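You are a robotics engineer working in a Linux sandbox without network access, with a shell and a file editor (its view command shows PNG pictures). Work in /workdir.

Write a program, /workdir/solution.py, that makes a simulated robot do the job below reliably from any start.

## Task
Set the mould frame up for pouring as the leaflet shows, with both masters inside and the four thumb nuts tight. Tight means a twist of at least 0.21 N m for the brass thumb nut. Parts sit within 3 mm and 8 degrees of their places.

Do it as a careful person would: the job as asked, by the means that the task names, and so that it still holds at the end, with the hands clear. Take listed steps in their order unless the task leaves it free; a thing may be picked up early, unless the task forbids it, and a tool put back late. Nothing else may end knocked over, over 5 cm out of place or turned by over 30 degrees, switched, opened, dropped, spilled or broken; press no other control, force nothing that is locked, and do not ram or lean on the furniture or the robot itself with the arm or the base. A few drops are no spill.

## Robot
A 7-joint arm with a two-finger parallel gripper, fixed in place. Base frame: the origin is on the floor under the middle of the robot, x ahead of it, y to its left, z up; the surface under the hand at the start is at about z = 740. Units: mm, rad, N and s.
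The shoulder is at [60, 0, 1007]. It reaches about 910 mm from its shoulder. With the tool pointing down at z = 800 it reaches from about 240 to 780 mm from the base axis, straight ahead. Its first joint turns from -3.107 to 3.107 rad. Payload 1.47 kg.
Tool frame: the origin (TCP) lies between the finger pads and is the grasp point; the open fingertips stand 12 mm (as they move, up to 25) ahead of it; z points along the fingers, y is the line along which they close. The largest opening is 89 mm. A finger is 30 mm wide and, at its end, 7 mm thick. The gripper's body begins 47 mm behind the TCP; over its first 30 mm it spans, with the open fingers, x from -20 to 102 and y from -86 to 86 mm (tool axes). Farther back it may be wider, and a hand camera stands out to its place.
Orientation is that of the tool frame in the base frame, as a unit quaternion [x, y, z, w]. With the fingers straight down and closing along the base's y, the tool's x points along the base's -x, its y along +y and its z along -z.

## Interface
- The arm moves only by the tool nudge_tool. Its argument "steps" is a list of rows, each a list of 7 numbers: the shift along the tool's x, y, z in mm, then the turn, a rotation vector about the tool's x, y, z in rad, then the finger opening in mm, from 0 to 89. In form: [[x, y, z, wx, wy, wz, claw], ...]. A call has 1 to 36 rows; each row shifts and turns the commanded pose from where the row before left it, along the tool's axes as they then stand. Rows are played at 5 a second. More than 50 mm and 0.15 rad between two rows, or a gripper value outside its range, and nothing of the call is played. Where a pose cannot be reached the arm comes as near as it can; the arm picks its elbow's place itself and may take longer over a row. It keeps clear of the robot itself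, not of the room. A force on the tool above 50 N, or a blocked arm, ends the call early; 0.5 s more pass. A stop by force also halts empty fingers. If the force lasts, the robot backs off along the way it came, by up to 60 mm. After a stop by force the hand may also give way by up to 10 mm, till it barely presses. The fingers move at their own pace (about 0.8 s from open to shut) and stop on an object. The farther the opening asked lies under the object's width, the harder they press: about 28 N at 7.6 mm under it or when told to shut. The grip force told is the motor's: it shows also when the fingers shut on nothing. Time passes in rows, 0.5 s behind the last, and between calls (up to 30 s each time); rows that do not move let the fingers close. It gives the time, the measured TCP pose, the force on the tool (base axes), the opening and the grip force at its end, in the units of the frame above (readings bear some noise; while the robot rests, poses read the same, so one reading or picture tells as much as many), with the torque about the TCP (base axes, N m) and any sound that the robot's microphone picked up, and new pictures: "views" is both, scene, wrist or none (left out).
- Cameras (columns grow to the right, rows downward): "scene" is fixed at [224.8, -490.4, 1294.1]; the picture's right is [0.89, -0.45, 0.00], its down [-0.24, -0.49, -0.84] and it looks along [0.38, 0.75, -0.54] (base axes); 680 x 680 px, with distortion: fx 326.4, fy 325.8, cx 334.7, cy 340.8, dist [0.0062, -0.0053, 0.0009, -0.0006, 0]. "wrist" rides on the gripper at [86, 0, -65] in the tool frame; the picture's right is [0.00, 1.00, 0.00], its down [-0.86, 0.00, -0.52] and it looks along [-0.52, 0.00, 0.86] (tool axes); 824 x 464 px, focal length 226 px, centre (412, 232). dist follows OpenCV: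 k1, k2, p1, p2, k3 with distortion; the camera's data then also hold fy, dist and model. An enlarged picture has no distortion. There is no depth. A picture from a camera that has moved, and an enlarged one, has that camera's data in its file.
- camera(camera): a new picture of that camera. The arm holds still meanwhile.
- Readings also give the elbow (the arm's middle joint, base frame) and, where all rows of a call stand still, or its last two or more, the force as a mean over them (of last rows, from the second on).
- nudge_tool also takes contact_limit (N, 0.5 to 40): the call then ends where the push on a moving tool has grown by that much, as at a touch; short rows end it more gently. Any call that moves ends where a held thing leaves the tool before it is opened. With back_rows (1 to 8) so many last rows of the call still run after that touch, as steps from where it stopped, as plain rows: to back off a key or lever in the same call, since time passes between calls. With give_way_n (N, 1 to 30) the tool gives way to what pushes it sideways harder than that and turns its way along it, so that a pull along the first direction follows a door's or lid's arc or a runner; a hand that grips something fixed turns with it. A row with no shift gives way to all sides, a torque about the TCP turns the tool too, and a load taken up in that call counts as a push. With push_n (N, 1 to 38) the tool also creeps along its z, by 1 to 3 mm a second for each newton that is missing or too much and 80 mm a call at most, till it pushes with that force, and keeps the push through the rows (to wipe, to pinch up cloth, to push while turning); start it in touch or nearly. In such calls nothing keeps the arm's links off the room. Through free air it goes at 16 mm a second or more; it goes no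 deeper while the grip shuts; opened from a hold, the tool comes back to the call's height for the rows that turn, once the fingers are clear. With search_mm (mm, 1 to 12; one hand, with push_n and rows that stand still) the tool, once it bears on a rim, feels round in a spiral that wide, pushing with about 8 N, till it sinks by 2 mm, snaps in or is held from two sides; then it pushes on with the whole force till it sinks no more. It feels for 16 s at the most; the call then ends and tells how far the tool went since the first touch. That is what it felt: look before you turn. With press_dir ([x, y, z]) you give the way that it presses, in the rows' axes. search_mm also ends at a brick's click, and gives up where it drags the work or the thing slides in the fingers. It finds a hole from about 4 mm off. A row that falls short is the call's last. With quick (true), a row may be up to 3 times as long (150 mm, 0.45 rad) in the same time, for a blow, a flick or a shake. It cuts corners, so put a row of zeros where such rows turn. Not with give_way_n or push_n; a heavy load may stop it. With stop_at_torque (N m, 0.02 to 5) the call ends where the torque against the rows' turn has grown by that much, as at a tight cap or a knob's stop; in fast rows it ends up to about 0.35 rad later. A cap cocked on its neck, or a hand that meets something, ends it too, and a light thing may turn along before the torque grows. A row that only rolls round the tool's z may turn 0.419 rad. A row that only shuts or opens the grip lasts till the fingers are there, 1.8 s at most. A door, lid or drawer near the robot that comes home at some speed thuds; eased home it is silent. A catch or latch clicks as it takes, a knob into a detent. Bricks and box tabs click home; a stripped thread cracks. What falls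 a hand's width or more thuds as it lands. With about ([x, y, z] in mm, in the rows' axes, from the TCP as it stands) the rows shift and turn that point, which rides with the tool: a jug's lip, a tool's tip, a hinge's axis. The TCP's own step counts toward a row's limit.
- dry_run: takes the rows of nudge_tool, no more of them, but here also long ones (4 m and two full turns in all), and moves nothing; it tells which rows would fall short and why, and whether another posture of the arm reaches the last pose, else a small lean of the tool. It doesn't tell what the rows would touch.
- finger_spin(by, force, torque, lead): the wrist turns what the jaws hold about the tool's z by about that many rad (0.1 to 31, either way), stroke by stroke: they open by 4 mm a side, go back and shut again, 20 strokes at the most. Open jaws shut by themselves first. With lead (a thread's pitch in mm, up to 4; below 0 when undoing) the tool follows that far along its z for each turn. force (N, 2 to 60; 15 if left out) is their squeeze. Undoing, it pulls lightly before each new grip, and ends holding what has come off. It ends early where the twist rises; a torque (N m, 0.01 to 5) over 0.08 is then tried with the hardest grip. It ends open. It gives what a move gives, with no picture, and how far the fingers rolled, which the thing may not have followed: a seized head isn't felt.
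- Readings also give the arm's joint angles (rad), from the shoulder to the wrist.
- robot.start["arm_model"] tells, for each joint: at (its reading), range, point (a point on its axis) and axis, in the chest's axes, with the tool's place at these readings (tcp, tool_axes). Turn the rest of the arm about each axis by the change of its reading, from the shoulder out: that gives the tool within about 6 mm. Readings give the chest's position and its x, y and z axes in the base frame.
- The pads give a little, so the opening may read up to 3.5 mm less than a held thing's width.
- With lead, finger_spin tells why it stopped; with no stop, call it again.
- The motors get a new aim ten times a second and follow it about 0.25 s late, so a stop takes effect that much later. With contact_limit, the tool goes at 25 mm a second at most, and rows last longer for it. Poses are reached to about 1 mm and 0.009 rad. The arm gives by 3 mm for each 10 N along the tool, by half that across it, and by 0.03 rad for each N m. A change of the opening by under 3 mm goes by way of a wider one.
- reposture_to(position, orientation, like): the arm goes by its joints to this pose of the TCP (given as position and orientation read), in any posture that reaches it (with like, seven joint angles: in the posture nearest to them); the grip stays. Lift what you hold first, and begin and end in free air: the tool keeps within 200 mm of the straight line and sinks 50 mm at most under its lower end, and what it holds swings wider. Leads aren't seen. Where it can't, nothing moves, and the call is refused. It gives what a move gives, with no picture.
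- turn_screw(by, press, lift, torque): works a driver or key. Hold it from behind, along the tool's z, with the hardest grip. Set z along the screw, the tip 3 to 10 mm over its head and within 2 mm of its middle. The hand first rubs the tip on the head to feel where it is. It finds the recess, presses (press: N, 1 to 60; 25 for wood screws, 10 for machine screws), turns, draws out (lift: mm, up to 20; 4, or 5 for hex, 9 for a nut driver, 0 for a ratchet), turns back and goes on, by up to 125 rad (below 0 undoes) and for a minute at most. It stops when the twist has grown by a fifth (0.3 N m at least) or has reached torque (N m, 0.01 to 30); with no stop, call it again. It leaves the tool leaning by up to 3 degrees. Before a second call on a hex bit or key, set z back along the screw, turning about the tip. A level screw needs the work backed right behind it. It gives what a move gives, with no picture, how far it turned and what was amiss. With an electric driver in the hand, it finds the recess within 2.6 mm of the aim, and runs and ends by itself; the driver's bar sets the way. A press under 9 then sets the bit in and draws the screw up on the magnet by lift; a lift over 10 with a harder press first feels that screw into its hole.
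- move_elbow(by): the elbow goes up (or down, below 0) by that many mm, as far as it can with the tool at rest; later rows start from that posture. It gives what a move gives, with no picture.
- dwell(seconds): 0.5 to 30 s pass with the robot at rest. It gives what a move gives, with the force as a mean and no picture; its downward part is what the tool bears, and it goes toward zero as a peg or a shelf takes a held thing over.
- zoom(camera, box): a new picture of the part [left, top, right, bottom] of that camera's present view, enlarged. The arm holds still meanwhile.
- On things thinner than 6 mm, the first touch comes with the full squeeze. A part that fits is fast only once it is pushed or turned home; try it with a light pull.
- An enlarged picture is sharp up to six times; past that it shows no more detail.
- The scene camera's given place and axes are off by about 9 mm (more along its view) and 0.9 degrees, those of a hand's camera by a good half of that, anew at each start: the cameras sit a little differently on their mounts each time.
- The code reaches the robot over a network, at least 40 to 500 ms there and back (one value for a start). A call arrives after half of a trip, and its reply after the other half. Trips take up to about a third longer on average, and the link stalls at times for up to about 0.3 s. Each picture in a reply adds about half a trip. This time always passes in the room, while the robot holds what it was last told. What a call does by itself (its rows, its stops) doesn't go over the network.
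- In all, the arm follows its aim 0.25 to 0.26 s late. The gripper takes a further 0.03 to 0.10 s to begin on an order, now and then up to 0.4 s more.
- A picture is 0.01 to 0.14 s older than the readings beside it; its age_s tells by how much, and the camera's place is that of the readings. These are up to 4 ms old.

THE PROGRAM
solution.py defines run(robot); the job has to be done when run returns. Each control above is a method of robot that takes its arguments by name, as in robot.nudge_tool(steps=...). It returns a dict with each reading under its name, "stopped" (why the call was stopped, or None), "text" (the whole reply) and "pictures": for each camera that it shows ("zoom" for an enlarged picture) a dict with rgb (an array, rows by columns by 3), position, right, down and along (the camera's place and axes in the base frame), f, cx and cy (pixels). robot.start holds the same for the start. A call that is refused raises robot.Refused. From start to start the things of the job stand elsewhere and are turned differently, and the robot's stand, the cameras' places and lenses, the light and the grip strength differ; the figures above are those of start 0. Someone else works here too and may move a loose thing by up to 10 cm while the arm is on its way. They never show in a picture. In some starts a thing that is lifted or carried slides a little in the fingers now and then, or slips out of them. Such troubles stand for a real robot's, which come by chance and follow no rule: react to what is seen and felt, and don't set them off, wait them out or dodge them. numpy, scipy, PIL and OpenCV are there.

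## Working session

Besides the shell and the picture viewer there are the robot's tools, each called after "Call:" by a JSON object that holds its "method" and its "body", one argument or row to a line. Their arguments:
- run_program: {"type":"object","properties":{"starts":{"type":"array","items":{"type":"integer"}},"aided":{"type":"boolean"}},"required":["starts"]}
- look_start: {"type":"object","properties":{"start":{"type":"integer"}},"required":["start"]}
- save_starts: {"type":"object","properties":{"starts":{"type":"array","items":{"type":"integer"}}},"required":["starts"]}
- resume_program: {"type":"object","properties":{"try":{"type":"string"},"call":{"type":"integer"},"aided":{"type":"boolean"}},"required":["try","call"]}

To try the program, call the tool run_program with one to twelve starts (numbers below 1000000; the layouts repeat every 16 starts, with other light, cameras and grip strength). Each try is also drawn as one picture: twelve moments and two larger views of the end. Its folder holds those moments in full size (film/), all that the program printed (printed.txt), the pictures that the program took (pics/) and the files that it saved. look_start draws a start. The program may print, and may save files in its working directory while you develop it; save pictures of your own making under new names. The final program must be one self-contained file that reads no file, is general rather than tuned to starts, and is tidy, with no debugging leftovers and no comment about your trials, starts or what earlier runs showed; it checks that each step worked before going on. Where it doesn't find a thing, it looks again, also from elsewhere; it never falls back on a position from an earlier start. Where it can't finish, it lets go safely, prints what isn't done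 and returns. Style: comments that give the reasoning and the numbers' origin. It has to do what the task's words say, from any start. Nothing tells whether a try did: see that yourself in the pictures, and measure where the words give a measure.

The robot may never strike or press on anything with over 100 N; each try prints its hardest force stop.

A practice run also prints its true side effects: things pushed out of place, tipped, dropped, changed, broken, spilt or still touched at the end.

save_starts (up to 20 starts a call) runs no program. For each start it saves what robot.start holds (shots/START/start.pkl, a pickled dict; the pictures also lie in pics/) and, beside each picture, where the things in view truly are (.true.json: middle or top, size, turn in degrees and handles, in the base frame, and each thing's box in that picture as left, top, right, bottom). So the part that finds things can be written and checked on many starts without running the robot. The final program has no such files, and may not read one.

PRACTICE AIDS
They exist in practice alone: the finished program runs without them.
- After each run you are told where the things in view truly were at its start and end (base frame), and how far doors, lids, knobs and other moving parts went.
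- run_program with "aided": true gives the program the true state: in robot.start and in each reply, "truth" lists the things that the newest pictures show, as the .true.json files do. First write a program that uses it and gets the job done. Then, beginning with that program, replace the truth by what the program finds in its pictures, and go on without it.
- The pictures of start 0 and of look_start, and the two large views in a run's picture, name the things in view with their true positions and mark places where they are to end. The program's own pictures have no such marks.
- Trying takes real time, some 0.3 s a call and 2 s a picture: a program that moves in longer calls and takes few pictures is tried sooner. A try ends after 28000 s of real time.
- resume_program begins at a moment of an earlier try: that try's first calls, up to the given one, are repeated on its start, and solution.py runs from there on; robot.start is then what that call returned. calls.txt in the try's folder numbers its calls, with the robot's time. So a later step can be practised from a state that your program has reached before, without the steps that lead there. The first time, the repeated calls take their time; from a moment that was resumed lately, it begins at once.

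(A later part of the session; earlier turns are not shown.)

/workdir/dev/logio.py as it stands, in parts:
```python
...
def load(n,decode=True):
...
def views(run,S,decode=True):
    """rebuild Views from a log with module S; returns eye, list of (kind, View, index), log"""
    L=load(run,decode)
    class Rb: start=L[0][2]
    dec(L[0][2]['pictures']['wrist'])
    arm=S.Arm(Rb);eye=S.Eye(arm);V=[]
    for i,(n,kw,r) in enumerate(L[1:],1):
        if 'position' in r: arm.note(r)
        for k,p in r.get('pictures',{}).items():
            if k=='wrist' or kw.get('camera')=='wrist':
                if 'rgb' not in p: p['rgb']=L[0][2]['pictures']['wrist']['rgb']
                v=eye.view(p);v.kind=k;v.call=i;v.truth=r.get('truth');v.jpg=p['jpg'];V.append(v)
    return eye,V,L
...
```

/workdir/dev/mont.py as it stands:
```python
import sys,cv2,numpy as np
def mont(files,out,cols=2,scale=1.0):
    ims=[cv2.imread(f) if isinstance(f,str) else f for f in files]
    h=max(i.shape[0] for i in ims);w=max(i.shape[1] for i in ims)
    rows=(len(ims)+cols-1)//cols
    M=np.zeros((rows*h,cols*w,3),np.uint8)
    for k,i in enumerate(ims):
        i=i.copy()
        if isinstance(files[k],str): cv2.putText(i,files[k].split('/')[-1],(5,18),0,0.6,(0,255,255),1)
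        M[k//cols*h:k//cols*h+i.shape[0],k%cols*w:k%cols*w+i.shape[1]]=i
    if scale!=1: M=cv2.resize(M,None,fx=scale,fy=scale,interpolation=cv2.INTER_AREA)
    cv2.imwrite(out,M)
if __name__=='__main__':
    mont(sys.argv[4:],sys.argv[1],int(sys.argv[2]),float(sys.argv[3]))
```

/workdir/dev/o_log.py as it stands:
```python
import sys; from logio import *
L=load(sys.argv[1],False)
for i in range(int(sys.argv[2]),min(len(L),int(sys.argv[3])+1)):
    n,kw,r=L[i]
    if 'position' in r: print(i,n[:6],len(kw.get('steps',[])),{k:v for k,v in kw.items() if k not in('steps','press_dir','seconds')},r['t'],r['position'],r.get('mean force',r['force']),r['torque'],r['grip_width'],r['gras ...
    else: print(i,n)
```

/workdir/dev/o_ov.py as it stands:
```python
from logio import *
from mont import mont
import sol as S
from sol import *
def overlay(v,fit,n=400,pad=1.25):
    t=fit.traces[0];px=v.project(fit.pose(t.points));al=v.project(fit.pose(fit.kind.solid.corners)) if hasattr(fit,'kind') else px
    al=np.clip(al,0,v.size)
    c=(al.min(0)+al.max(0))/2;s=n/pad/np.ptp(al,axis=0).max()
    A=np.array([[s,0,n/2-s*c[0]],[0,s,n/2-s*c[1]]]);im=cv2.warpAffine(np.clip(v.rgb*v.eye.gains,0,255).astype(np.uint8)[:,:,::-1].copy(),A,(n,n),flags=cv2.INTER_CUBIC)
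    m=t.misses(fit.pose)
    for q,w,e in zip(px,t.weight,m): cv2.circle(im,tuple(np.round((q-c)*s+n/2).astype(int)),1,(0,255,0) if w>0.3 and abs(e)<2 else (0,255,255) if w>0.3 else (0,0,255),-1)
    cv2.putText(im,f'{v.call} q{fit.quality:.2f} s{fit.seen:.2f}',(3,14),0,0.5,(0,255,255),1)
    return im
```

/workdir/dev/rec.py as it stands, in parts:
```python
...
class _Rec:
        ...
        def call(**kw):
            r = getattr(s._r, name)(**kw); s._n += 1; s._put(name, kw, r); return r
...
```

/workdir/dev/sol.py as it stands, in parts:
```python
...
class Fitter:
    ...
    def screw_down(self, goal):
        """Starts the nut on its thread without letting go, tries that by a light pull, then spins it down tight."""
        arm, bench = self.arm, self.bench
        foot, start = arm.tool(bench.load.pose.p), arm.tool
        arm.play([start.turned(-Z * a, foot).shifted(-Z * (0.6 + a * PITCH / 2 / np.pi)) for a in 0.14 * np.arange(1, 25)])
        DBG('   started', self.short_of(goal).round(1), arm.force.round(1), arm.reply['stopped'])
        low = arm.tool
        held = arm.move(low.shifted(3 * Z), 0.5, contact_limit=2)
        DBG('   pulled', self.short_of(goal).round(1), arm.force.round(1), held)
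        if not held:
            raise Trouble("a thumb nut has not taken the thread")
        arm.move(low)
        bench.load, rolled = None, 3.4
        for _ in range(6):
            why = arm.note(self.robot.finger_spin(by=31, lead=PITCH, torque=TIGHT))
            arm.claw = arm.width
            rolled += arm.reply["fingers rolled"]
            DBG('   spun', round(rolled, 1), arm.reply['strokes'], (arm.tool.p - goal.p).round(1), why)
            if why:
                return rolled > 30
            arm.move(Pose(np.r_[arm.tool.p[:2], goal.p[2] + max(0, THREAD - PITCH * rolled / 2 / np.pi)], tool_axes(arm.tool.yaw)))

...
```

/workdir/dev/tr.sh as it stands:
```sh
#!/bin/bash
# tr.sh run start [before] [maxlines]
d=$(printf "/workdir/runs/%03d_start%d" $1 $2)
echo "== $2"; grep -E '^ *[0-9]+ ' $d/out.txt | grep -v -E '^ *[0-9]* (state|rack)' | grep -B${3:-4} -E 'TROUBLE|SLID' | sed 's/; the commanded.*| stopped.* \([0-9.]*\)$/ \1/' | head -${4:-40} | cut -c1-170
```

View /workdir/runs/018_start8/film.png

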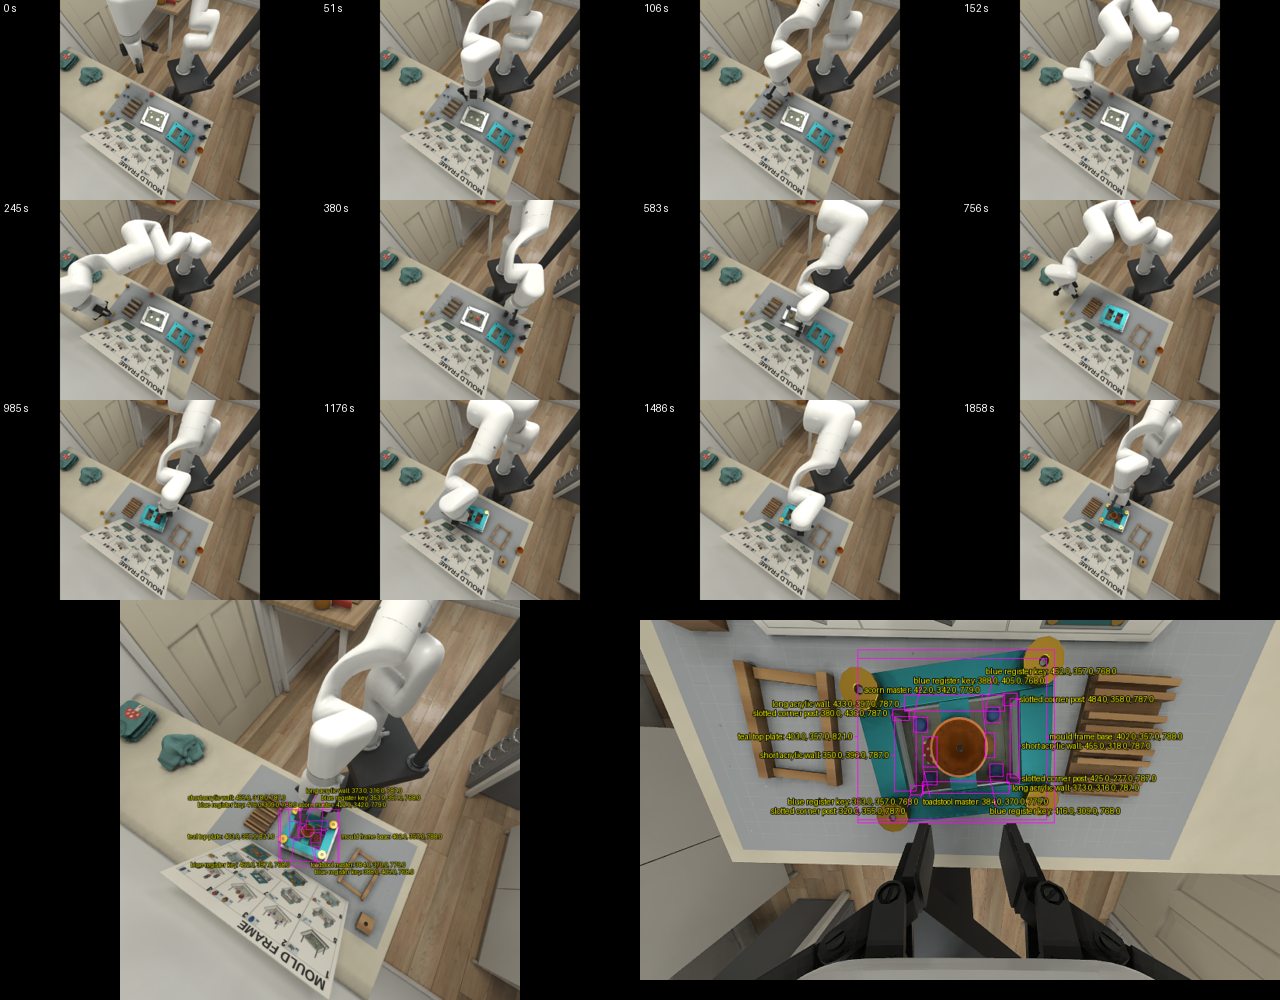

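```bash
cd /workdir
grep -h ' down ' runs/01[78]_*/out.txt | grep False | sed 's/.*tool \[//; s/\]//' | awk '{x+=$1;y+=$2;xx+=$1*$1;yy+=$2*$2;n++} END{print n,x/n,y/n,sqrt(xx/n),sqrt(yy/n)}'; dev/tr.sh 18 9 3 400 | tail -22; cd dev; python3 o_log.py 18_11 183 189;  OMP_NUM_THREADS=1 python3 fitio.py 3 450 18_8:707,716.1,727.1; cp /tmp/m.png /tmp/m1.png; ls ../runs/018_start11/film; python3 mont.py /tmp/m.png 1 1 /tmp/m1.png ../runs/018_start11/film/*wrist*
```

```text
115 -0.202609 0.0486957 0.587922 0.505449
 340 corner post [117. 474. 740.] seen [-0.  0.  0.] 0.97 1.0 tilt 0 gap 25.0
 343    width 21.8 [ 0.1 -0.3 -0. ] [-0.3 -0.3  0.4] 19.4
 348    base [-0.26  0.43  0.  ] 0 0.96 0.57
 350    hold [-0.19  0.02 -0.12] [ 0.47  0.03 -1.22] -1.0 0.74 0.99 SLID
--
 365 corner post [345. 634. 740.] seen [ 0.4 -0.7  0. ] 0.94 1.0 tilt 0 gap 17.1
 368    width 21.9 [-0.3  0.  -0. ] [-0.  -0.2  0.5] 19.0
 373    base [-0.24 -0.16  0.  ] 2 0.97 0.35
 375    hold [-1.    0.04 -0.14] [ 0.34  0.05 -2.63] 0.0 0.7 0.99 SLID
--
 528    touch 0 [ 0.3 -0.4 10.1]
 529    started [-0.2  0.4 10.6] [ 0.5  0.  -0.3] None
 530    pulled [ 0.2  0.5 12.4] [-0.4  0.1  0.4] None
 530 TROUBLE a thumb nut has not taken the thread | None 27.3
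--
 554    sits [-0.21 -0.34  0.37] 0.84 0.94
 560 thumb nut [497.  30. 740.] seen [ 1.7 -0.9  0. ] 0.86 1.0 tilt 0 gap 25.0
 565    width 27.6 [-0.2  0.1  0. ] [-199.4  250.2   85.7] 19.7
 568 TROUBLE there is no clear way for the hand | None 27.6
 570 TROUBLE there is no clear way for the hand | None 27.6
 572 TROUBLE there is no clear way for the hand | None 27.6
 574 TROUBLE there is no clear way for the hand | None 27.6
183 nudge_ 1 {} 212.9 [717.4, 70.3, 774.2] [0.3, -0.2, 0.0] [0.0, 0.01, -0.01] 27.4 0.1  
184 nudge_ 1 {} 214.1 [717.4, 70.3, 774.3] [0.12, -0.02, 0.0] [-0.04, 0.02, -0.01] 13.5 17.7  
185 nudge_ 3 {} 216.0 [717.1, 69.9, 793.6] [0.0, -0.8, -0.2] [-0.01, -0.02, 0.02] 13.5 17.9  
186 nudge_ 5 {} 217.7 [716.6, 69.8, 895.2] [-0.9, -0.3, -0.6] [0.01, 0.01, 0.03] 13.5 18.1  
187 nudge_ 7 {} 220.3 [491.2, 254.2, 894.4] [-0.5, 0.4, 0.2] [-0.01, 0.0, 0.0] 5.1 0.1 stopped in row 7: the held thing left the tool; the commande ['heard: thud']
188 nudge_ 1 {} 221.1 [491.4, 254.0, 894.4] [0.42, 0.92, -0.11] [0.0, 0.01, 0.01] 5.1 0.0 stopped in row 1: the held thing left the tool; the commande 
18_8: 707 refit FUNNEL [ 0.59 -1.35  0.  ] 0.45 was [ 0.59 -1.35  0.  ] 0.42
18_8: 716.1 check_load FUNNEL [-0.43 -0.64  0.84] 0.63 was [-0.43 -0.61  0.84] 0.62
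18_8: 727.1 refit FUNNEL [ -0.06  -0.08 -11.49] 1.0 was [ -0.07  -0.08 -11.49] 1.0
00_0s.png
01_18s.png
02_38s.png
03_49s.png
04_68s.png
05_89s.png
06_106s.png
07_126s.png
08_148s.png
09_165s.png
10_195s.png
11_221s.png[ WARN:0@0.020] global loadsave.cpp:275 findDecoder imread_('../runs/018_start11/film/*wrist*'): can't open/read file: check file path/integrity
Traceback (most recent call last):
  File "/workdir/dev/mont.py", line 14, in <module>
    mont(sys.argv[4:],sys.argv[1],int(sys.argv[2]),float(sys.argv[3]))
    ~~~~^^^^^^^^^^^^^^^^^^^^^^^^^^^^^^^^^^^^^^^^^^^^^^^^^^^^^^^^^^^^^^
  File "/workdir/dev/mont.py", line 4, in mont
    h=max(i.shape[0] for i in ims);w=max(i.shape[1] for i in ims)
  File "/workdir/dev/mont.py", line 4, in <genexpr>
    h=max(i.shape[0] for i in ims);w=max(i.shape[1] for i in ims)
          ^^^^^^^
AttributeError: 'NoneType' object has no attribute 'shape'
```

View /tmp/m1.png

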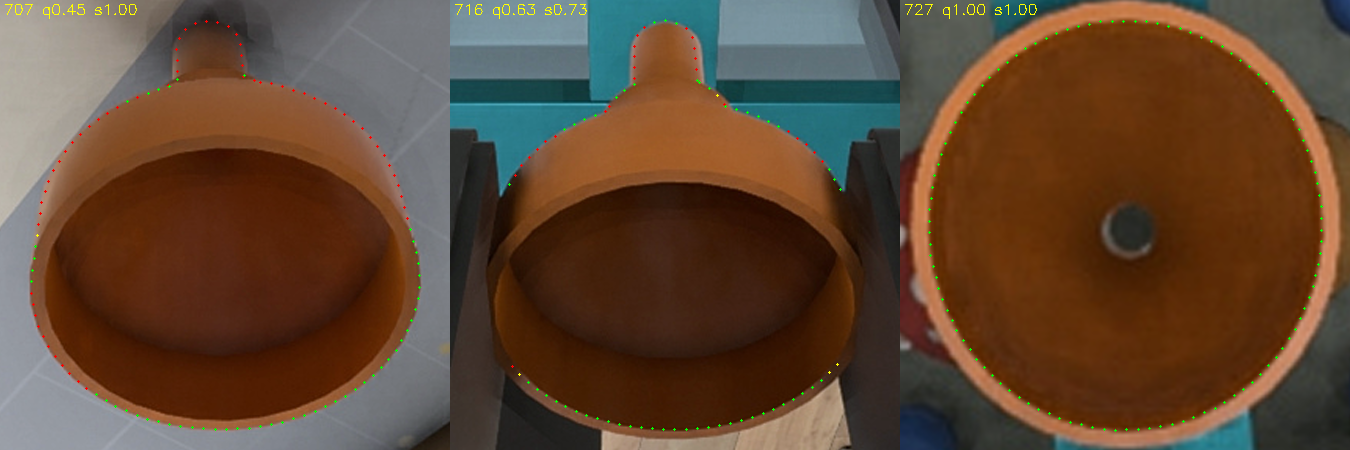

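```bash
cd /workdir/dev; python3 o_log.py 18_9 555 569; python3 - <<'EOF'
from logio import *
L=load('18_9',False)
for i in range(555,567):
    if 'joint angles' in L[i][2]: print(i,L[i][2]['joint angles'],L[i][2]['elbow'],L[i][1].get('steps',[0])[:2])
EOF
```

```text
555 nudge_ 2 {} 885.4 [299.1, 279.2, 854.0] [-1.6, 1.4, 0.3] [0.01, -0.02, -0.03] 28.1 0.8  
556 move_e 0 {'by': 150} 886.3 [299.1, 279.2, 854.0] [-0.5, 0.3, 0.4] [0.02, 0.05, -0.03] 28.1 0.4  
557 nudge_ 28 {} 887.7 [299.1, 279.2, 854.0] [-0.4, 0.2, 0.7] [0.01, 0.0, -0.01] 41.5 0.0  
558 nudge_ 24 {} 888.6 [299.1, 279.2, 854.0] [0.0, 0.6, -0.6] [0.02, 0.0, 0.01] 41.5 0.0  
559 dwell 0 {} 889.7 [299.1, 279.2, 854.0] [0.08, 0.03, -0.03] [0.01, -0.04, 0.03] 41.5 0.0  
560 zoom
561 nudge_ 36 {'contact_limit': 4} 890.6 [299.1, 279.2, 854.0] [-0.8, 0.4, -0.3] [-0.01, 0.02, -0.03] 41.5 0.1  
562 nudge_ 31 {'contact_limit': 4} 891.5 [299.1, 279.2, 854.0] [1.7, 0.3, -0.2] [0.01, -0.03, 0.01] 41.5 0.0  
563 nudge_ 24 {} 892.3 [299.1, 279.2, 854.0] [-0.9, 0.6, 0.9] [-0.03, -0.01, 0.04] 41.5 0.0  
564 nudge_ 24 {} 893.1 [299.1, 279.2, 854.0] [0.3, -0.8, -0.8] [0.07, 0.01, 0.01] 41.5 0.0  
565 nudge_ 1 {} 894.3 [299.1, 279.2, 854.0] [-0.24, 0.1, 0.02] [-0.08, 0.02, 0.04] 27.6 19.7  
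566 nudge_ 3 {} 895.1 [299.1, 279.2, 854.0] [-0.6, -0.4, 0.1] [-0.02, 0.05, 0.0] 27.6 19.4  
567 nudge_ 5 {} 896.0 [299.1, 279.2, 854.0] [-0.7, -0.1, 0.0] [-0.03, 0.0, -0.02] 27.6 19.9  
568 move_e 0 {'by': 150} 896.9 [299.1, 279.2, 854.0] [0.7, 0.8, 0.3] [-0.05, -0.02, 0.0] 27.6 19.6  
569 nudge_ 5 {} 898.7 [299.1, 279.2, 854.0] [0.8, 0.8, 0.1] [-0.01, 0.0, -0.1] 27.6 19.2  
555 [-0.565, -0.846, 1.358, 2.499, 0.965, 1.119, 3.06] [-91.2, 157.2, 1209.1] [[-0.02448, 0.22323, -16.03935, -0.0, -0.0, 0.0, 27.6], [-0.02448, 0.22323, -16.03935, 0.0, 0.0, 0.0, 27.6]]
556 [-0.565, -0.846, 1.358, 2.499, 0.965, 1.119, 3.06] [-91.2, 157.2, 1209.1] [0]
557 [-0.565, -0.846, 1.358, 2.499, 0.965, 1.119, 3.06] [-91.2, 157.2, 1209.1] [[-0.03815, 0.34791, -24.99755, -0.0, -0.0, 0.0, 41.5], [-0.03815, 0.34791, -24.99755, 0.0, 0.0, 0.0, 41.5]]
558 [-0.565, -0.846, 1.358, 2.499, 0.965, 1.119, 3.06] [-91.2, 157.2, 1209.1] [[-5.78421, -11.96667, 2.71213, 0.00058, 2e-05, 0.14254, 41.5], [-7.42541, -11.02207, 2.7187, 0.00058, -6e-05, 0.14294, 41.5]]
559 [-0.565, -0.846, 1.358, 2.499, 0.965, 1.119, 3.06] [-91.2, 157.2, 1209.1] [0]
561 [-0.565, -0.846, 1.358, 2.499, 0.965, 1.119, 3.06] [-91.2, 157.2, 1209.1] [[-2.09396, -4.30865, 1.22254, 0.00021, 2e-05, 0.05105, 41.5], [-2.3111, -4.19593, 1.22339, 0.00021, 1e-05, 0.05111, 41.5]]
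562 [-0.565, -0.846, 1.358, 2.499, 0.965, 1.119, 3.06] [-91.2, 157.2, 1209.1] [[-3.57473, 3.17727, 1.25301, -4e-05, -0.00021, 0.05046, 41.5], [-3.40967, 3.35346, 1.25385, -5e-05, -0.0002, 0.05037, 41.5]]
563 [-0.565, -0.846, 1.358, 2.499, 0.965, 1.119, 3.06] [-91.2, 157.2, 1209.1] [[-5.84565, -12.0283, 3.41293, 0.00058, 2e-05, 0.14265, 41.5], [-7.49628, -11.07305, 3.41953, 0.00058, -6e-05, 0.14306, 41.5]]
564 [-0.565, -0.846, 1.358, 2.499, 0.965, 1.119, 3.06] [-91.2, 157.2, 1209.1] [[-5.84565, -12.0283, 3.41293, 0.00058, 2e-05, 0.14265, 41.5], [-7.49628, -11.07305, 3.41953, 0.00058, -6e-05, 0.14306, 41.5]]
565 [-0.565, -0.846, 1.358, 2.499, 0.965, 1.119, 3.06] [-91.2, 157.2, 1209.1] [[0.0, 0.0, 0.0, 0.0, 0.0, 0.0, 18.5]]
566 [-0.565, -0.846, 1.358, 2.499, 0.965, 1.119, 3.06] [-91.2, 157.2, 1209.1] [[-0.01017, 0.09278, -6.66601, -0.0, -0.0, 0.0, 18.5], [-0.01017, 0.09278, -6.66601, 0.0, 0.0, 0.0, 18.5]]
```

```bash
cd /workdir/dev; python3 - <<'EOF'
from logio import *
L=load('18_9',False)
for i in range(540,557):
    if 'joint angles' in L[i][2]: print(i,L[i][0],L[i][2]['position'],L[i][2]['joint angles'],[l[:250] for l in L[i][2]['text'].split('\n') if not l.startswith(('t:','position','orient','force','mean f','torque','grip_w','grasp_f','joint a','elbow:','chest'))])
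print(L[0][2]['arm_model'] if 0 else [j['range'] for j in L[0][2]['arm_model']['joints']] if 'joints' in L[0][2]['arm_model'] else L[0][2]['arm_model'])
import collections
keys=collections.Counter()
for r in glob.glob('/workdir/runs/01[678]_*'):
    n=r.split('/')[-1].replace('start','')
    for i,e in enumerate(load(n,False)):
        for k in e[2]: keys[k]+=1
        if 'fell short' in e[2] and n!='018_9': print(n,i,e[2]['fell short'])
        if e[0]=='finger_spin': print(n,i,e[2]['joint angles'][6],end=';')
print(keys)
EOF
```

```text
540 nudge_tool [299.8, 279.2, 864.9] [0.62, -0.19, 0.239, 2.56, 0.079, 0.763, -1.709] ["joints allow a turn about the tool's z of: [5.411, -1.396]", "stopped in row 4: the force on the tool changed by as much as was asked; the commanded pose now lies on the row's line, as far along as the tool got"]
541 nudge_tool [300.3, 279.7, 862.8] [0.618, -0.183, 0.241, 2.56, 0.075, 0.757, -1.707] ["joints allow a turn about the tool's z of: [5.411, -1.396]"]
542 nudge_tool [299.4, 280.0, 860.7] [0.255, -0.204, 0.611, 2.553, 0.168, 0.768, 1.588] ["joints allow a turn about the tool's z of: [1.92, -4.712]"]
543 nudge_tool [299.4, 279.9, 860.7] [0.255, -0.204, 0.611, 2.553, 0.168, 0.768, 1.588] ["joints allow a turn about the tool's z of: [1.92, -4.712]", "stopped in row 3: the force on the tool changed by as much as was asked; the commanded pose now lies on the row's line, as far along as the tool got"]
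544 nudge_tool [299.4, 279.9, 860.7] [0.255, -0.202, 0.611, 2.552, 0.166, 0.77, 1.587] ["joints allow a turn about the tool's z of: [1.92, -4.712]"]
545 finger_spin [300.3, 279.7, 857.8] [0.096, -0.216, 0.763, 2.552, 0.234, 0.768, 3.06] ['fingers rolled: 17.279', 'strokes: 7']
546 nudge_tool [300.1, 279.7, 857.7] [0.099, -0.229, 0.77, 2.562, 0.23, 0.752, 3.07] ["joints allow a turn about the tool's z of: [0.524, -6.283]"]
547 finger_spin [299.2, 278.7, 856.3] [-0.278, -0.368, 1.136, 2.543, 0.476, 0.826, 3.061] ['fingers rolled: 15.882', 'strokes: 6']
548 nudge_tool [298.6, 278.8, 854.4] [-0.274, -0.375, 1.143, 2.553, 0.482, 0.806, 3.065] ["joints allow a turn about the tool's z of: [0.349, -6.283]"]
549 finger_spin [299.1, 279.2, 854.2] [-0.572, -0.874, 1.356, 2.499, 0.99, 1.14, 3.054] ['the forearm leant on something, up to 73 N', 'hardest press of base, trunk or arm so far: 63 N', 'stops so far: 1', "stopped: the arm was blocked (forearm on the robot's body); the commanded pose is now the measured one", 'fingers rolled: 4.189', 'strokes: 5']
550 nudge_tool [299.1, 279.2, 854.0] [-0.565, -0.846, 1.358, 2.499, 0.963, 1.119, 3.06] ["out of reach, approached as far as the arm can: row 1 (row 1: the arm would meet the robot's body; short by 16.0 mm and 0.0 rad)", "joints allow a turn about the tool's z of: [0.0, -6.283]", 'the forearm leant on something, up to 33 N', 'hardest press of base, trunk or arm so far: 63 N', 'stops so far: 1']
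551 move_elbow [299.1, 279.2, 854.0] [-0.565, -0.846, 1.358, 2.499, 0.965, 1.119, 3.06] ['out of reach, approached as far as the arm can: row 1', 'hardest press of base, trunk or arm so far: 63 N', 'stops so far: 1']
552 nudge_tool [299.1, 279.2, 854.0] [-0.565, -0.846, 1.358, 2.499, 0.965, 1.119, 3.06] ["out of reach, approached as far as the arm can: row 1 (row 1: the arm would meet the robot's body; short by 26.0 mm and 0.0 rad)", "joints allow a turn about the tool's z of: [0.0, -6.283]", 'hardest press of base, trunk or arm so far: 63 N', 'stops so far: 1']
553 dwell [299.1, 279.2, 854.0] [-0.565, -0.846, 1.358, 2.499, 0.965, 1.119, 3.06] ['hardest press of base, trunk or arm so far: 63 N', 'stops so far: 1']
555 nudge_tool [299.1, 279.2, 854.0] [-0.565, -0.846, 1.358, 2.499, 0.965, 1.119, 3.06] ["out of reach, approached as far as the arm can: row 1 (row 1: the arm would meet the robot's body; short by 16.0 mm and 0.0 rad)", "joints allow a turn about the tool's z of: [0.0, -6.283]", 'hardest press of base, trunk or arm so far: 63 N', 'stops so far: 1']
556 move_elbow [299.1, 279.2, 854.0] [-0.565, -0.846, 1.358, 2.499, 0.965, 1.119, 3.06] ['out of reach, approached as far as the arm can: row 1', 'hardest press of base, trunk or arm so far: 63 N', 'stops so far: 1']
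{'at': [1.62106, -0.59725, -1.02782, 2.08462, -0.51016, 1.41564, -2.37382], 'range': [[-3.05433, 3.05433], [-2.02458, 2.05949], [-3.05433, 3.05433], [-0.05236, 3.15905], [-3.05433, 3.05433], [-1.65806, 3.10669], [-3.05433, 3.05433]], 'point': [[60.0, 0.0, 0.0], [60.0, 0.0, 0.0], [68.3, -164.6, 242.3], [112.0, -139.9, 257.5], [389.6, 74.7, 271.9], [389.6, 74.7, 271.9], [444.5, 127.4, 174.9]], 'axis': [[0.0, 0.0, 1.0], [-0.9987, -0.0503, 0.0], [0.0283, -0.5617, 0.8269], [-0.5516, 0.6811, 0.4815], [0.7121, 0.6852, -0.1535], [-0.6935, 0.7205, -0.0012], [0.0016, -0.0002, -1.0]], 'slides': [False, False, False, False, False, False, False], 'tcp': [444.7, 127.4, 25.1], 'tool_axes': [[-1.0, 0.0015, -0.0016], [0.0015, 1.0, -0.0002], [0.0016, -0.0002, -1.0]]}
017_7 544 2.745;017_7 546 2.758;017_7 548 1.735;018_9 545 3.06;018_9 547 3.061;018_9 549 3.054;018_8 519 2.681;018_8 521 2.695;018_8 523 1.669;018_8 572 2.737;018_8 574 2.737;018_8 576 -1.065;018_8 644 2.82;018_8 646 2.845;018_8 648 1.306;018_8 695 2.763;018_8 697 2.758;018_8 699 0.216;Counter({'stopped': 5404, 'text': 5404, 'pictures': 5404, 't': 4434, 'position': 4434, 'orientation': 4434, 'force': 4434, 'torque': 4434, 'grip_width': 4434, 'grasp_force': 4434, 'joint angles': 4434, 'elbow': 4434, 'chest position': 4434, 'chest axes': 4434, "joints allow a turn about the tool's z of": 3404, 'mean force': 1333, 'taken': 185, 'out of reach, approached as far as the arm can': 45, 'stopped in row 6': 45, '1.58 times; it has an f, cx and cy of its own': 33, 'stopped in row 5': 28, '6.00 times; it has an f, cx and cy of its own': 24, 'hardest press of base, trunk or arm so far': 24, 'stops so far': 24, '1.57 times; it has an f, cx and cy of its own': 22, '1.59 times; it has an f, cx and cy of its own': 21, 'stopped in row 3': 19,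 'fingers rolled': 18, 'strokes': 18, 'stopped in row 4': 16, '1.60 times; it has an f, cx and cy of its own': 14, '1.61 times; it has an f, cx and cy of its own': 14, '5.99 times; it has an f, cx and cy of its own': 13, 'arm_model': 11, '1.62 times; it has an f, cx and cy of its own': 11, '1.63 times; it has an f, cx and cy of its own': 11, '2.55 times; it has an f, cx and cy of its own': 8, '1.64 times; it has an f, cx and cy of its own': 7, 'stopped in row 7': 7, '2.63 times; it has an f, cx and cy of its own': 6, '1.77 times; it has an f, cx and cy of its own': 6, '4.63 times; it has an f, cx and cy of its own': 6, '4.45 times; it has an f, cx and cy of its own': 6, '1.76 times; it has an f, cx and cy of its own': 6, '2.54 times; it has an f, cx and cy of its own': 5, '4.47 times; it has an f, cx and cy of its own': 5, '1.79 times; it has an f, cx and cy of its own': 5, '4.44 times; it has an f, cx and cy of its own': 5, '2.13 times; it has an f, cx and cy of its own': 5, '2.10 times; it has an f, cx and cy of its own': 5, '4.52 times; it has an f, cx and cy of its own': 5, '2.06 times; it has an f, cx and cy of its own': 5, '1.75 times; it has an f, cx and cy of its own': 5, '1.65 times; it has an f, cx and cy of its own': 5, '3.14 times; it has an f, cx and cy of its own': 5, '1.91 times; it has an f, cx and cy of its own': 5, '2.42 times; it has an f, cx and cy of its own': 5, '3.30 times; it has an f, cx and cy of its own': 5, '3.32 times; it has an f, cx and cy of its own': 5, '2.88 times; it has an f, cx and cy of its own': 5, '2.02 times; it has an f, cx and cy of its own': 4, '2.57 times; it has an f, cx and cy of its own': 4, '1.78 times; it has an f, cx and cy of its own': 4, 'stopped in row 2': 4, '4.53 times; it has an f, cx and cy of its own': 4, '1.99 times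; it has an f, cx and cy of its own': 4, '2.41 times; it has an f, cx and cy of its own': 4, '5.62 times; it has an f, cx and cy of its own': 4, '3.10 times; it has an f, cx and cy of its own': 4, '4.51 times; it has an f, cx and cy of its own': 4, '2.56 times; it has an f, cx and cy of its own': 4, '2.05 times; it has an f, cx and cy of its own': 4, '2.09 times; it has an f, cx and cy of its own': 4, '3.93 times; it has an f, cx and cy of its own': 4, '4.48 times; it has an f, cx and cy of its own': 4, '2.12 times; it has an f, cx and cy of its own': 4, '3.15 times; it has an f, cx and cy of its own': 4, '2.18 times; it has an f, cx and cy of its own': 4, '3.61 times; it has an f, cx and cy of its own': 4, '2.89 times; it has an f, cx and cy of its own': 4, '2.20 times; it has an f, cx and cy of its own': 4, '2.23 times; it has an f, cx and cy of its own': 4, '1.66 times; it has an f, cx and cy of its own': 4, '2.14 times; it has an f, cx and cy of its own': 4, '2.07 times; it has an f, cx and cy of its own': 3, '2.95 times; it has an f, cx and cy of its own': 3, '2.01 times; it has an f, cx and cy of its own': 3, '2.36 times; it has an f, cx and cy of its own': 3, '1.74 times; it has an f, cx and cy of its own': 3, '1.73 times; it has an f, cx and cy of its own': 3, '2.86 times; it has an f, cx and cy of its own': 3, '3.08 times; it has an f, cx and cy of its own': 3, '1.56 times; it has an f, cx and cy of its own': 3, '3.57 times; it has an f, cx and cy of its own': 3, '4.62 times; it has an f, cx and cy of its own': 3, '2.62 times; it has an f, cx and cy of its own': 3, '2.19 times; it has an f, cx and cy of its own': 3, '3.59 times; it has an f, cx and cy of its own': 3, '1.86 times; it has an f, cx and cy of its own': 3, '2.68 times; it has an f, cx and cy of its own':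 3, '4.08 times; it has an f, cx and cy of its own': 3, '4.07 times; it has an f, cx and cy of its own': 3, '2.04 times; it has an f, cx and cy of its own': 3, '3.23 times; it has an f, cx and cy of its own': 3, '2.74 times; it has an f, cx and cy of its own': 3, '4.59 times; it has an f, cx and cy of its own': 3, '2.33 times; it has an f, cx and cy of its own': 3, '2.40 times; it has an f, cx and cy of its own': 3, '1.92 times; it has an f, cx and cy of its own': 3, '4.27 times; it has an f, cx and cy of its own': 3, '3.22 times; it has an f, cx and cy of its own': 3, '2.32 times; it has an f, cx and cy of its own': 3, '2.43 times; it has an f, cx and cy of its own': 3, '3.46 times; it has an f, cx and cy of its own': 3, '3.24 times; it has an f, cx and cy of its own': 3, '1.68 times; it has an f, cx and cy of its own': 3, '2.26 times; it has an f, cx and cy of its own': 3, '3.56 times; it has an f, cx and cy of its own': 3, '4.35 times; it has an f, cx and cy of its own': 3, '3.94 times; it has an f, cx and cy of its own': 3, '3.96 times; it has an f, cx and cy of its own': 3, '3.07 times; it has an f, cx and cy of its own': 2, '2.47 times; it has an f, cx and cy of its own': 2, '3.69 times; it has an f, cx and cy of its own': 2, '1.80 times; it has an f, cx and cy of its own': 2, '5.61 times; it has an f, cx and cy of its own': 2, '3.28 times; it has an f, cx and cy of its own': 2, '3.49 times; it has an f, cx and cy of its own': 2, 'stopped in row 16': 2, '3.48 times; it has an f, cx and cy of its own': 2, '4.50 times; it has an f, cx and cy of its own': 2, '1.67 times; it has an f, cx and cy of its own': 2, '1.87 times; it has an f, cx and cy of its own': 2, '3.43 times; it has an f, cx and cy of its own': 2, '3.38 times; it has an f, cx and cy of its own': 2, '1.97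 times; it has an f, cx and cy of its own': 2, '2.22 times; it has an f, cx and cy of its own': 2, 'stopped in row 14': 2, '3.13 times; it has an f, cx and cy of its own': 2, '2.49 times; it has an f, cx and cy of its own': 2, '4.00 times; it has an f, cx and cy of its own': 2, '1.70 times; it has an f, cx and cy of its own': 2, '5.05 times; it has an f, cx and cy of its own': 2, '1.71 times; it has an f, cx and cy of its own': 2, '5.84 times; it has an f, cx and cy of its own': 2, '2.48 times; it has an f, cx and cy of its own': 2, '3.65 times; it has an f, cx and cy of its own': 2, '4.30 times; it has an f, cx and cy of its own': 2, '3.75 times; it has an f, cx and cy of its own': 2, '4.46 times; it has an f, cx and cy of its own': 2, '4.42 times; it has an f, cx and cy of its own': 2, '3.62 times; it has an f, cx and cy of its own': 2, '3.05 times; it has an f, cx and cy of its own': 2, '3.58 times; it has an f, cx and cy of its own': 2, '1.84 times; it has an f, cx and cy of its own': 2, '4.03 times; it has an f, cx and cy of its own': 2, '3.95 times; it has an f, cx and cy of its own': 2, '3.27 times; it has an f, cx and cy of its own': 2, '2.24 times; it has an f, cx and cy of its own': 2, '2.30 times; it has an f, cx and cy of its own': 2, '4.87 times; it has an f, cx and cy of its own': 2, '3.18 times; it has an f, cx and cy of its own': 2, '1.98 times; it has an f, cx and cy of its own': 2, '2.44 times; it has an f, cx and cy of its own': 2, '1.88 times; it has an f, cx and cy of its own': 2, '3.12 times; it has an f, cx and cy of its own': 2, '3.66 times; it has an f, cx and cy of its own': 2, '2.53 times; it has an f, cx and cy of its own': 2, '4.49 times; it has an f, cx and cy of its own': 2, '3.54 times; it has an f, cx and cy of its own': 2, '1.52 times; it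 has an f, cx and cy of its own': 2, '4.90 times; it has an f, cx and cy of its own': 2, '2.67 times; it has an f, cx and cy of its own': 2, '3.50 times; it has an f, cx and cy of its own': 2, '5.81 times; it has an f, cx and cy of its own': 2, '4.61 times; it has an f, cx and cy of its own': 2, '4.95 times; it has an f, cx and cy of its own': 2, '4.31 times; it has an f, cx and cy of its own': 2, '3.67 times; it has an f, cx and cy of its own': 2, '3.16 times; it has an f, cx and cy of its own': 2, '2.59 times; it has an f, cx and cy of its own': 2, '2.17 times; it has an f, cx and cy of its own': 2, '4.79 times; it has an f, cx and cy of its own': 2, '2.81 times; it has an f, cx and cy of its own': 2, '5.76 times; it has an f, cx and cy of its own': 2, '4.11 times; it has an f, cx and cy of its own': 2, '4.12 times; it has an f, cx and cy of its own': 2, '5.97 times; it has an f, cx and cy of its own': 2, '3.52 times; it has an f, cx and cy of its own': 2, '5.28 times; it has an f, cx and cy of its own': 2, '4.33 times; it has an f, cx and cy of its own': 2, '4.16 times; it has an f, cx and cy of its own': 2, '4.18 times; it has an f, cx and cy of its own': 2, '3.39 times; it has an f, cx and cy of its own': 2, '2.16 times; it has an f, cx and cy of its own': 2, '5.39 times; it has an f, cx and cy of its own': 2, '2.61 times; it has an f, cx and cy of its own': 2, '3.55 times; it has an f, cx and cy of its own': 2, '4.60 times; it has an f, cx and cy of its own': 2, '5.42 times; it has an f, cx and cy of its own': 2, '4.66 times; it has an f, cx and cy of its own': 2, '4.64 times; it has an f, cx and cy of its own': 2, '4.58 times; it has an f, cx and cy of its own': 2, '2.46 times; it has an f, cx and cy of its own': 2, '3.33 times; it has an f, cx and cy of its own':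 2, '4.56 times; it has an f, cx and cy of its own': 2, '3.26 times; it has an f, cx and cy of its own': 2, '1.81 times; it has an f, cx and cy of its own': 2, '2.38 times; it has an f, cx and cy of its own': 1, '1.93 times; it has an f, cx and cy of its own': 1, '5.64 times; it has an f, cx and cy of its own': 1, '3.31 times; it has an f, cx and cy of its own': 1, '5.65 times; it has an f, cx and cy of its own': 1, '5.78 times; it has an f, cx and cy of its own': 1, '3.25 times; it has an f, cx and cy of its own': 1, '1.90 times; it has an f, cx and cy of its own': 1, '5.38 times; it has an f, cx and cy of its own': 1, '3.73 times; it has an f, cx and cy of its own': 1, '3.70 times; it has an f, cx and cy of its own': 1, '3.36 times; it has an f, cx and cy of its own': 1, '2.45 times; it has an f, cx and cy of its own': 1, '3.40 times; it has an f, cx and cy of its own': 1, '4.41 times; it has an f, cx and cy of its own': 1, '3.78 times; it has an f, cx and cy of its own': 1, '4.43 times; it has an f, cx and cy of its own': 1, '3.09 times; it has an f, cx and cy of its own': 1, 'stopped in row 8': 1, '2.11 times; it has an f, cx and cy of its own': 1, '1.49 times; it has an f, cx and cy of its own': 1, '2.64 times; it has an f, cx and cy of its own': 1, '5.73 times; it has an f, cx and cy of its own': 1, '5.85 times; it has an f, cx and cy of its own': 1, '5.96 times; it has an f, cx and cy of its own': 1, '4.65 times; it has an f, cx and cy of its own': 1, '3.80 times; it has an f, cx and cy of its own': 1, '4.32 times; it has an f, cx and cy of its own': 1, '2.94 times; it has an f, cx and cy of its own': 1, '3.04 times; it has an f, cx and cy of its own': 1, '3.53 times; it has an f, cx and cy of its own': 1, '4.01 times; it has an f, cx and cy of its own': 1, '2.65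 times; it has an f, cx and cy of its own': 1, '2.73 times; it has an f, cx and cy of its own': 1, '2.25 times; it has an f, cx and cy of its own': 1, '1.89 times; it has an f, cx and cy of its own': 1, '4.93 times; it has an f, cx and cy of its own': 1, '3.19 times; it has an f, cx and cy of its own': 1, '4.05 times; it has an f, cx and cy of its own': 1, '4.38 times; it has an f, cx and cy of its own': 1, '2.69 times; it has an f, cx and cy of its own': 1, '3.17 times; it has an f, cx and cy of its own': 1, '2.60 times; it has an f, cx and cy of its own': 1, '2.03 times; it has an f, cx and cy of its own': 1, '3.72 times; it has an f, cx and cy of its own': 1, '1.82 times; it has an f, cx and cy of its own': 1, '3.98 times; it has an f, cx and cy of its own': 1, '1.96 times; it has an f, cx and cy of its own': 1, '3.91 times; it has an f, cx and cy of its own': 1, '1.95 times; it has an f, cx and cy of its own': 1, '4.10 times; it has an f, cx and cy of its own': 1, '5.13 times; it has an f, cx and cy of its own': 1, '5.75 times; it has an f, cx and cy of its own': 1, '2.58 times; it has an f, cx and cy of its own': 1, '5.71 times; it has an f, cx and cy of its own': 1, '5.86 times; it has an f, cx and cy of its own': 1, '2.90 times; it has an f, cx and cy of its own': 1, '4.13 times; it has an f, cx and cy of its own': 1, '2.39 times; it has an f, cx and cy of its own': 1, '1.51 times; it has an f, cx and cy of its own': 1, '1.50 times; it has an f, cx and cy of its own': 1, '1.10 times; it has an f, cx and cy of its own': 1, '3.81 times; it has an f, cx and cy of its own': 1, '2.52 times; it has an f, cx and cy of its own': 1, '2.83 times; it has an f, cx and cy of its own': 1, '2.51 times; it has an f, cx and cy of its own': 1, '4.85 times; it has an f, cx and cy of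 its own': 1, '4.77 times; it has an f, cx and cy of its own': 1, '4.76 times; it has an f, cx and cy of its own': 1, 'heard': 1, 'stopped in row 1': 1, '3.41 times; it has an f, cx and cy of its own': 1, '5.22 times; it has an f, cx and cy of its own': 1, '2.27 times; it has an f, cx and cy of its own': 1, '5.51 times; it has an f, cx and cy of its own': 1, '5.27 times; it has an f, cx and cy of its own': 1, '5.49 times; it has an f, cx and cy of its own': 1, '2.96 times; it has an f, cx and cy of its own': 1, '2.72 times; it has an f, cx and cy of its own': 1, '4.19 times; it has an f, cx and cy of its own': 1, '4.24 times; it has an f, cx and cy of its own': 1, '2.84 times; it has an f, cx and cy of its own': 1, '4.25 times; it has an f, cx and cy of its own': 1, '2.00 times; it has an f, cx and cy of its own': 1, '3.37 times; it has an f, cx and cy of its own': 1, '3.82 times; it has an f, cx and cy of its own': 1, '1.31 times; it has an f, cx and cy of its own': 1, '4.28 times; it has an f, cx and cy of its own': 1, '2.75 times; it has an f, cx and cy of its own': 1, 'the forearm leant on something, up to 73 N': 1, 'the forearm leant on something, up to 33 N': 1, '5.43 times; it has an f, cx and cy of its own': 1, '5.11 times; it has an f, cx and cy of its own': 1, '4.78 times; it has an f, cx and cy of its own': 1, '3.71 times; it has an f, cx and cy of its own': 1, '3.85 times; it has an f, cx and cy of its own': 1, '4.71 times; it has an f, cx and cy of its own': 1, '4.73 times; it has an f, cx and cy of its own': 1, '4.69 times; it has an f, cx and cy of its own': 1, 'stopped in row 20': 1, '2.66 times; it has an f, cx and cy of its own': 1, '1.85 times; it has an f, cx and cy of its own': 1, '5.57 times; it has an f, cx and cy of its own': 1, '2.35 times; it has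 an f, cx and cy of its own': 1, '5.70 times; it has an f, cx and cy of its own': 1, '5.69 times; it has an f, cx and cy of its own': 1, '5.89 times; it has an f, cx and cy of its own': 1, '4.23 times; it has an f, cx and cy of its own': 1, '4.54 times; it has an f, cx and cy of its own': 1, '5.18 times; it has an f, cx and cy of its own': 1, '3.60 times; it has an f, cx and cy of its own': 1, '2.08 times; it has an f, cx and cy of its own': 1, '3.51 times; it has an f, cx and cy of its own': 1, '3.99 times; it has an f, cx and cy of its own': 1, '4.36 times; it has an f, cx and cy of its own': 1, '2.87 times; it has an f, cx and cy of its own': 1, '4.82 times; it has an f, cx and cy of its own': 1, '4.68 times; it has an f, cx and cy of its own': 1, '5.01 times; it has an f, cx and cy of its own': 1, '4.67 times; it has an f, cx and cy of its own': 1, '2.80 times; it has an f, cx and cy of its own': 1, '2.97 times; it has an f, cx and cy of its own': 1, '2.29 times; it has an f, cx and cy of its own': 1, '3.64 times; it has an f, cx and cy of its own': 1, '5.82 times; it has an f, cx and cy of its own': 1, '4.29 times; it has an f, cx and cy of its own': 1, '4.34 times; it has an f, cx and cy of its own': 1, '3.20 times; it has an f, cx and cy of its own': 1, '3.63 times; it has an f, cx and cy of its own': 1, '3.21 times; it has an f, cx and cy of its own': 1})
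```

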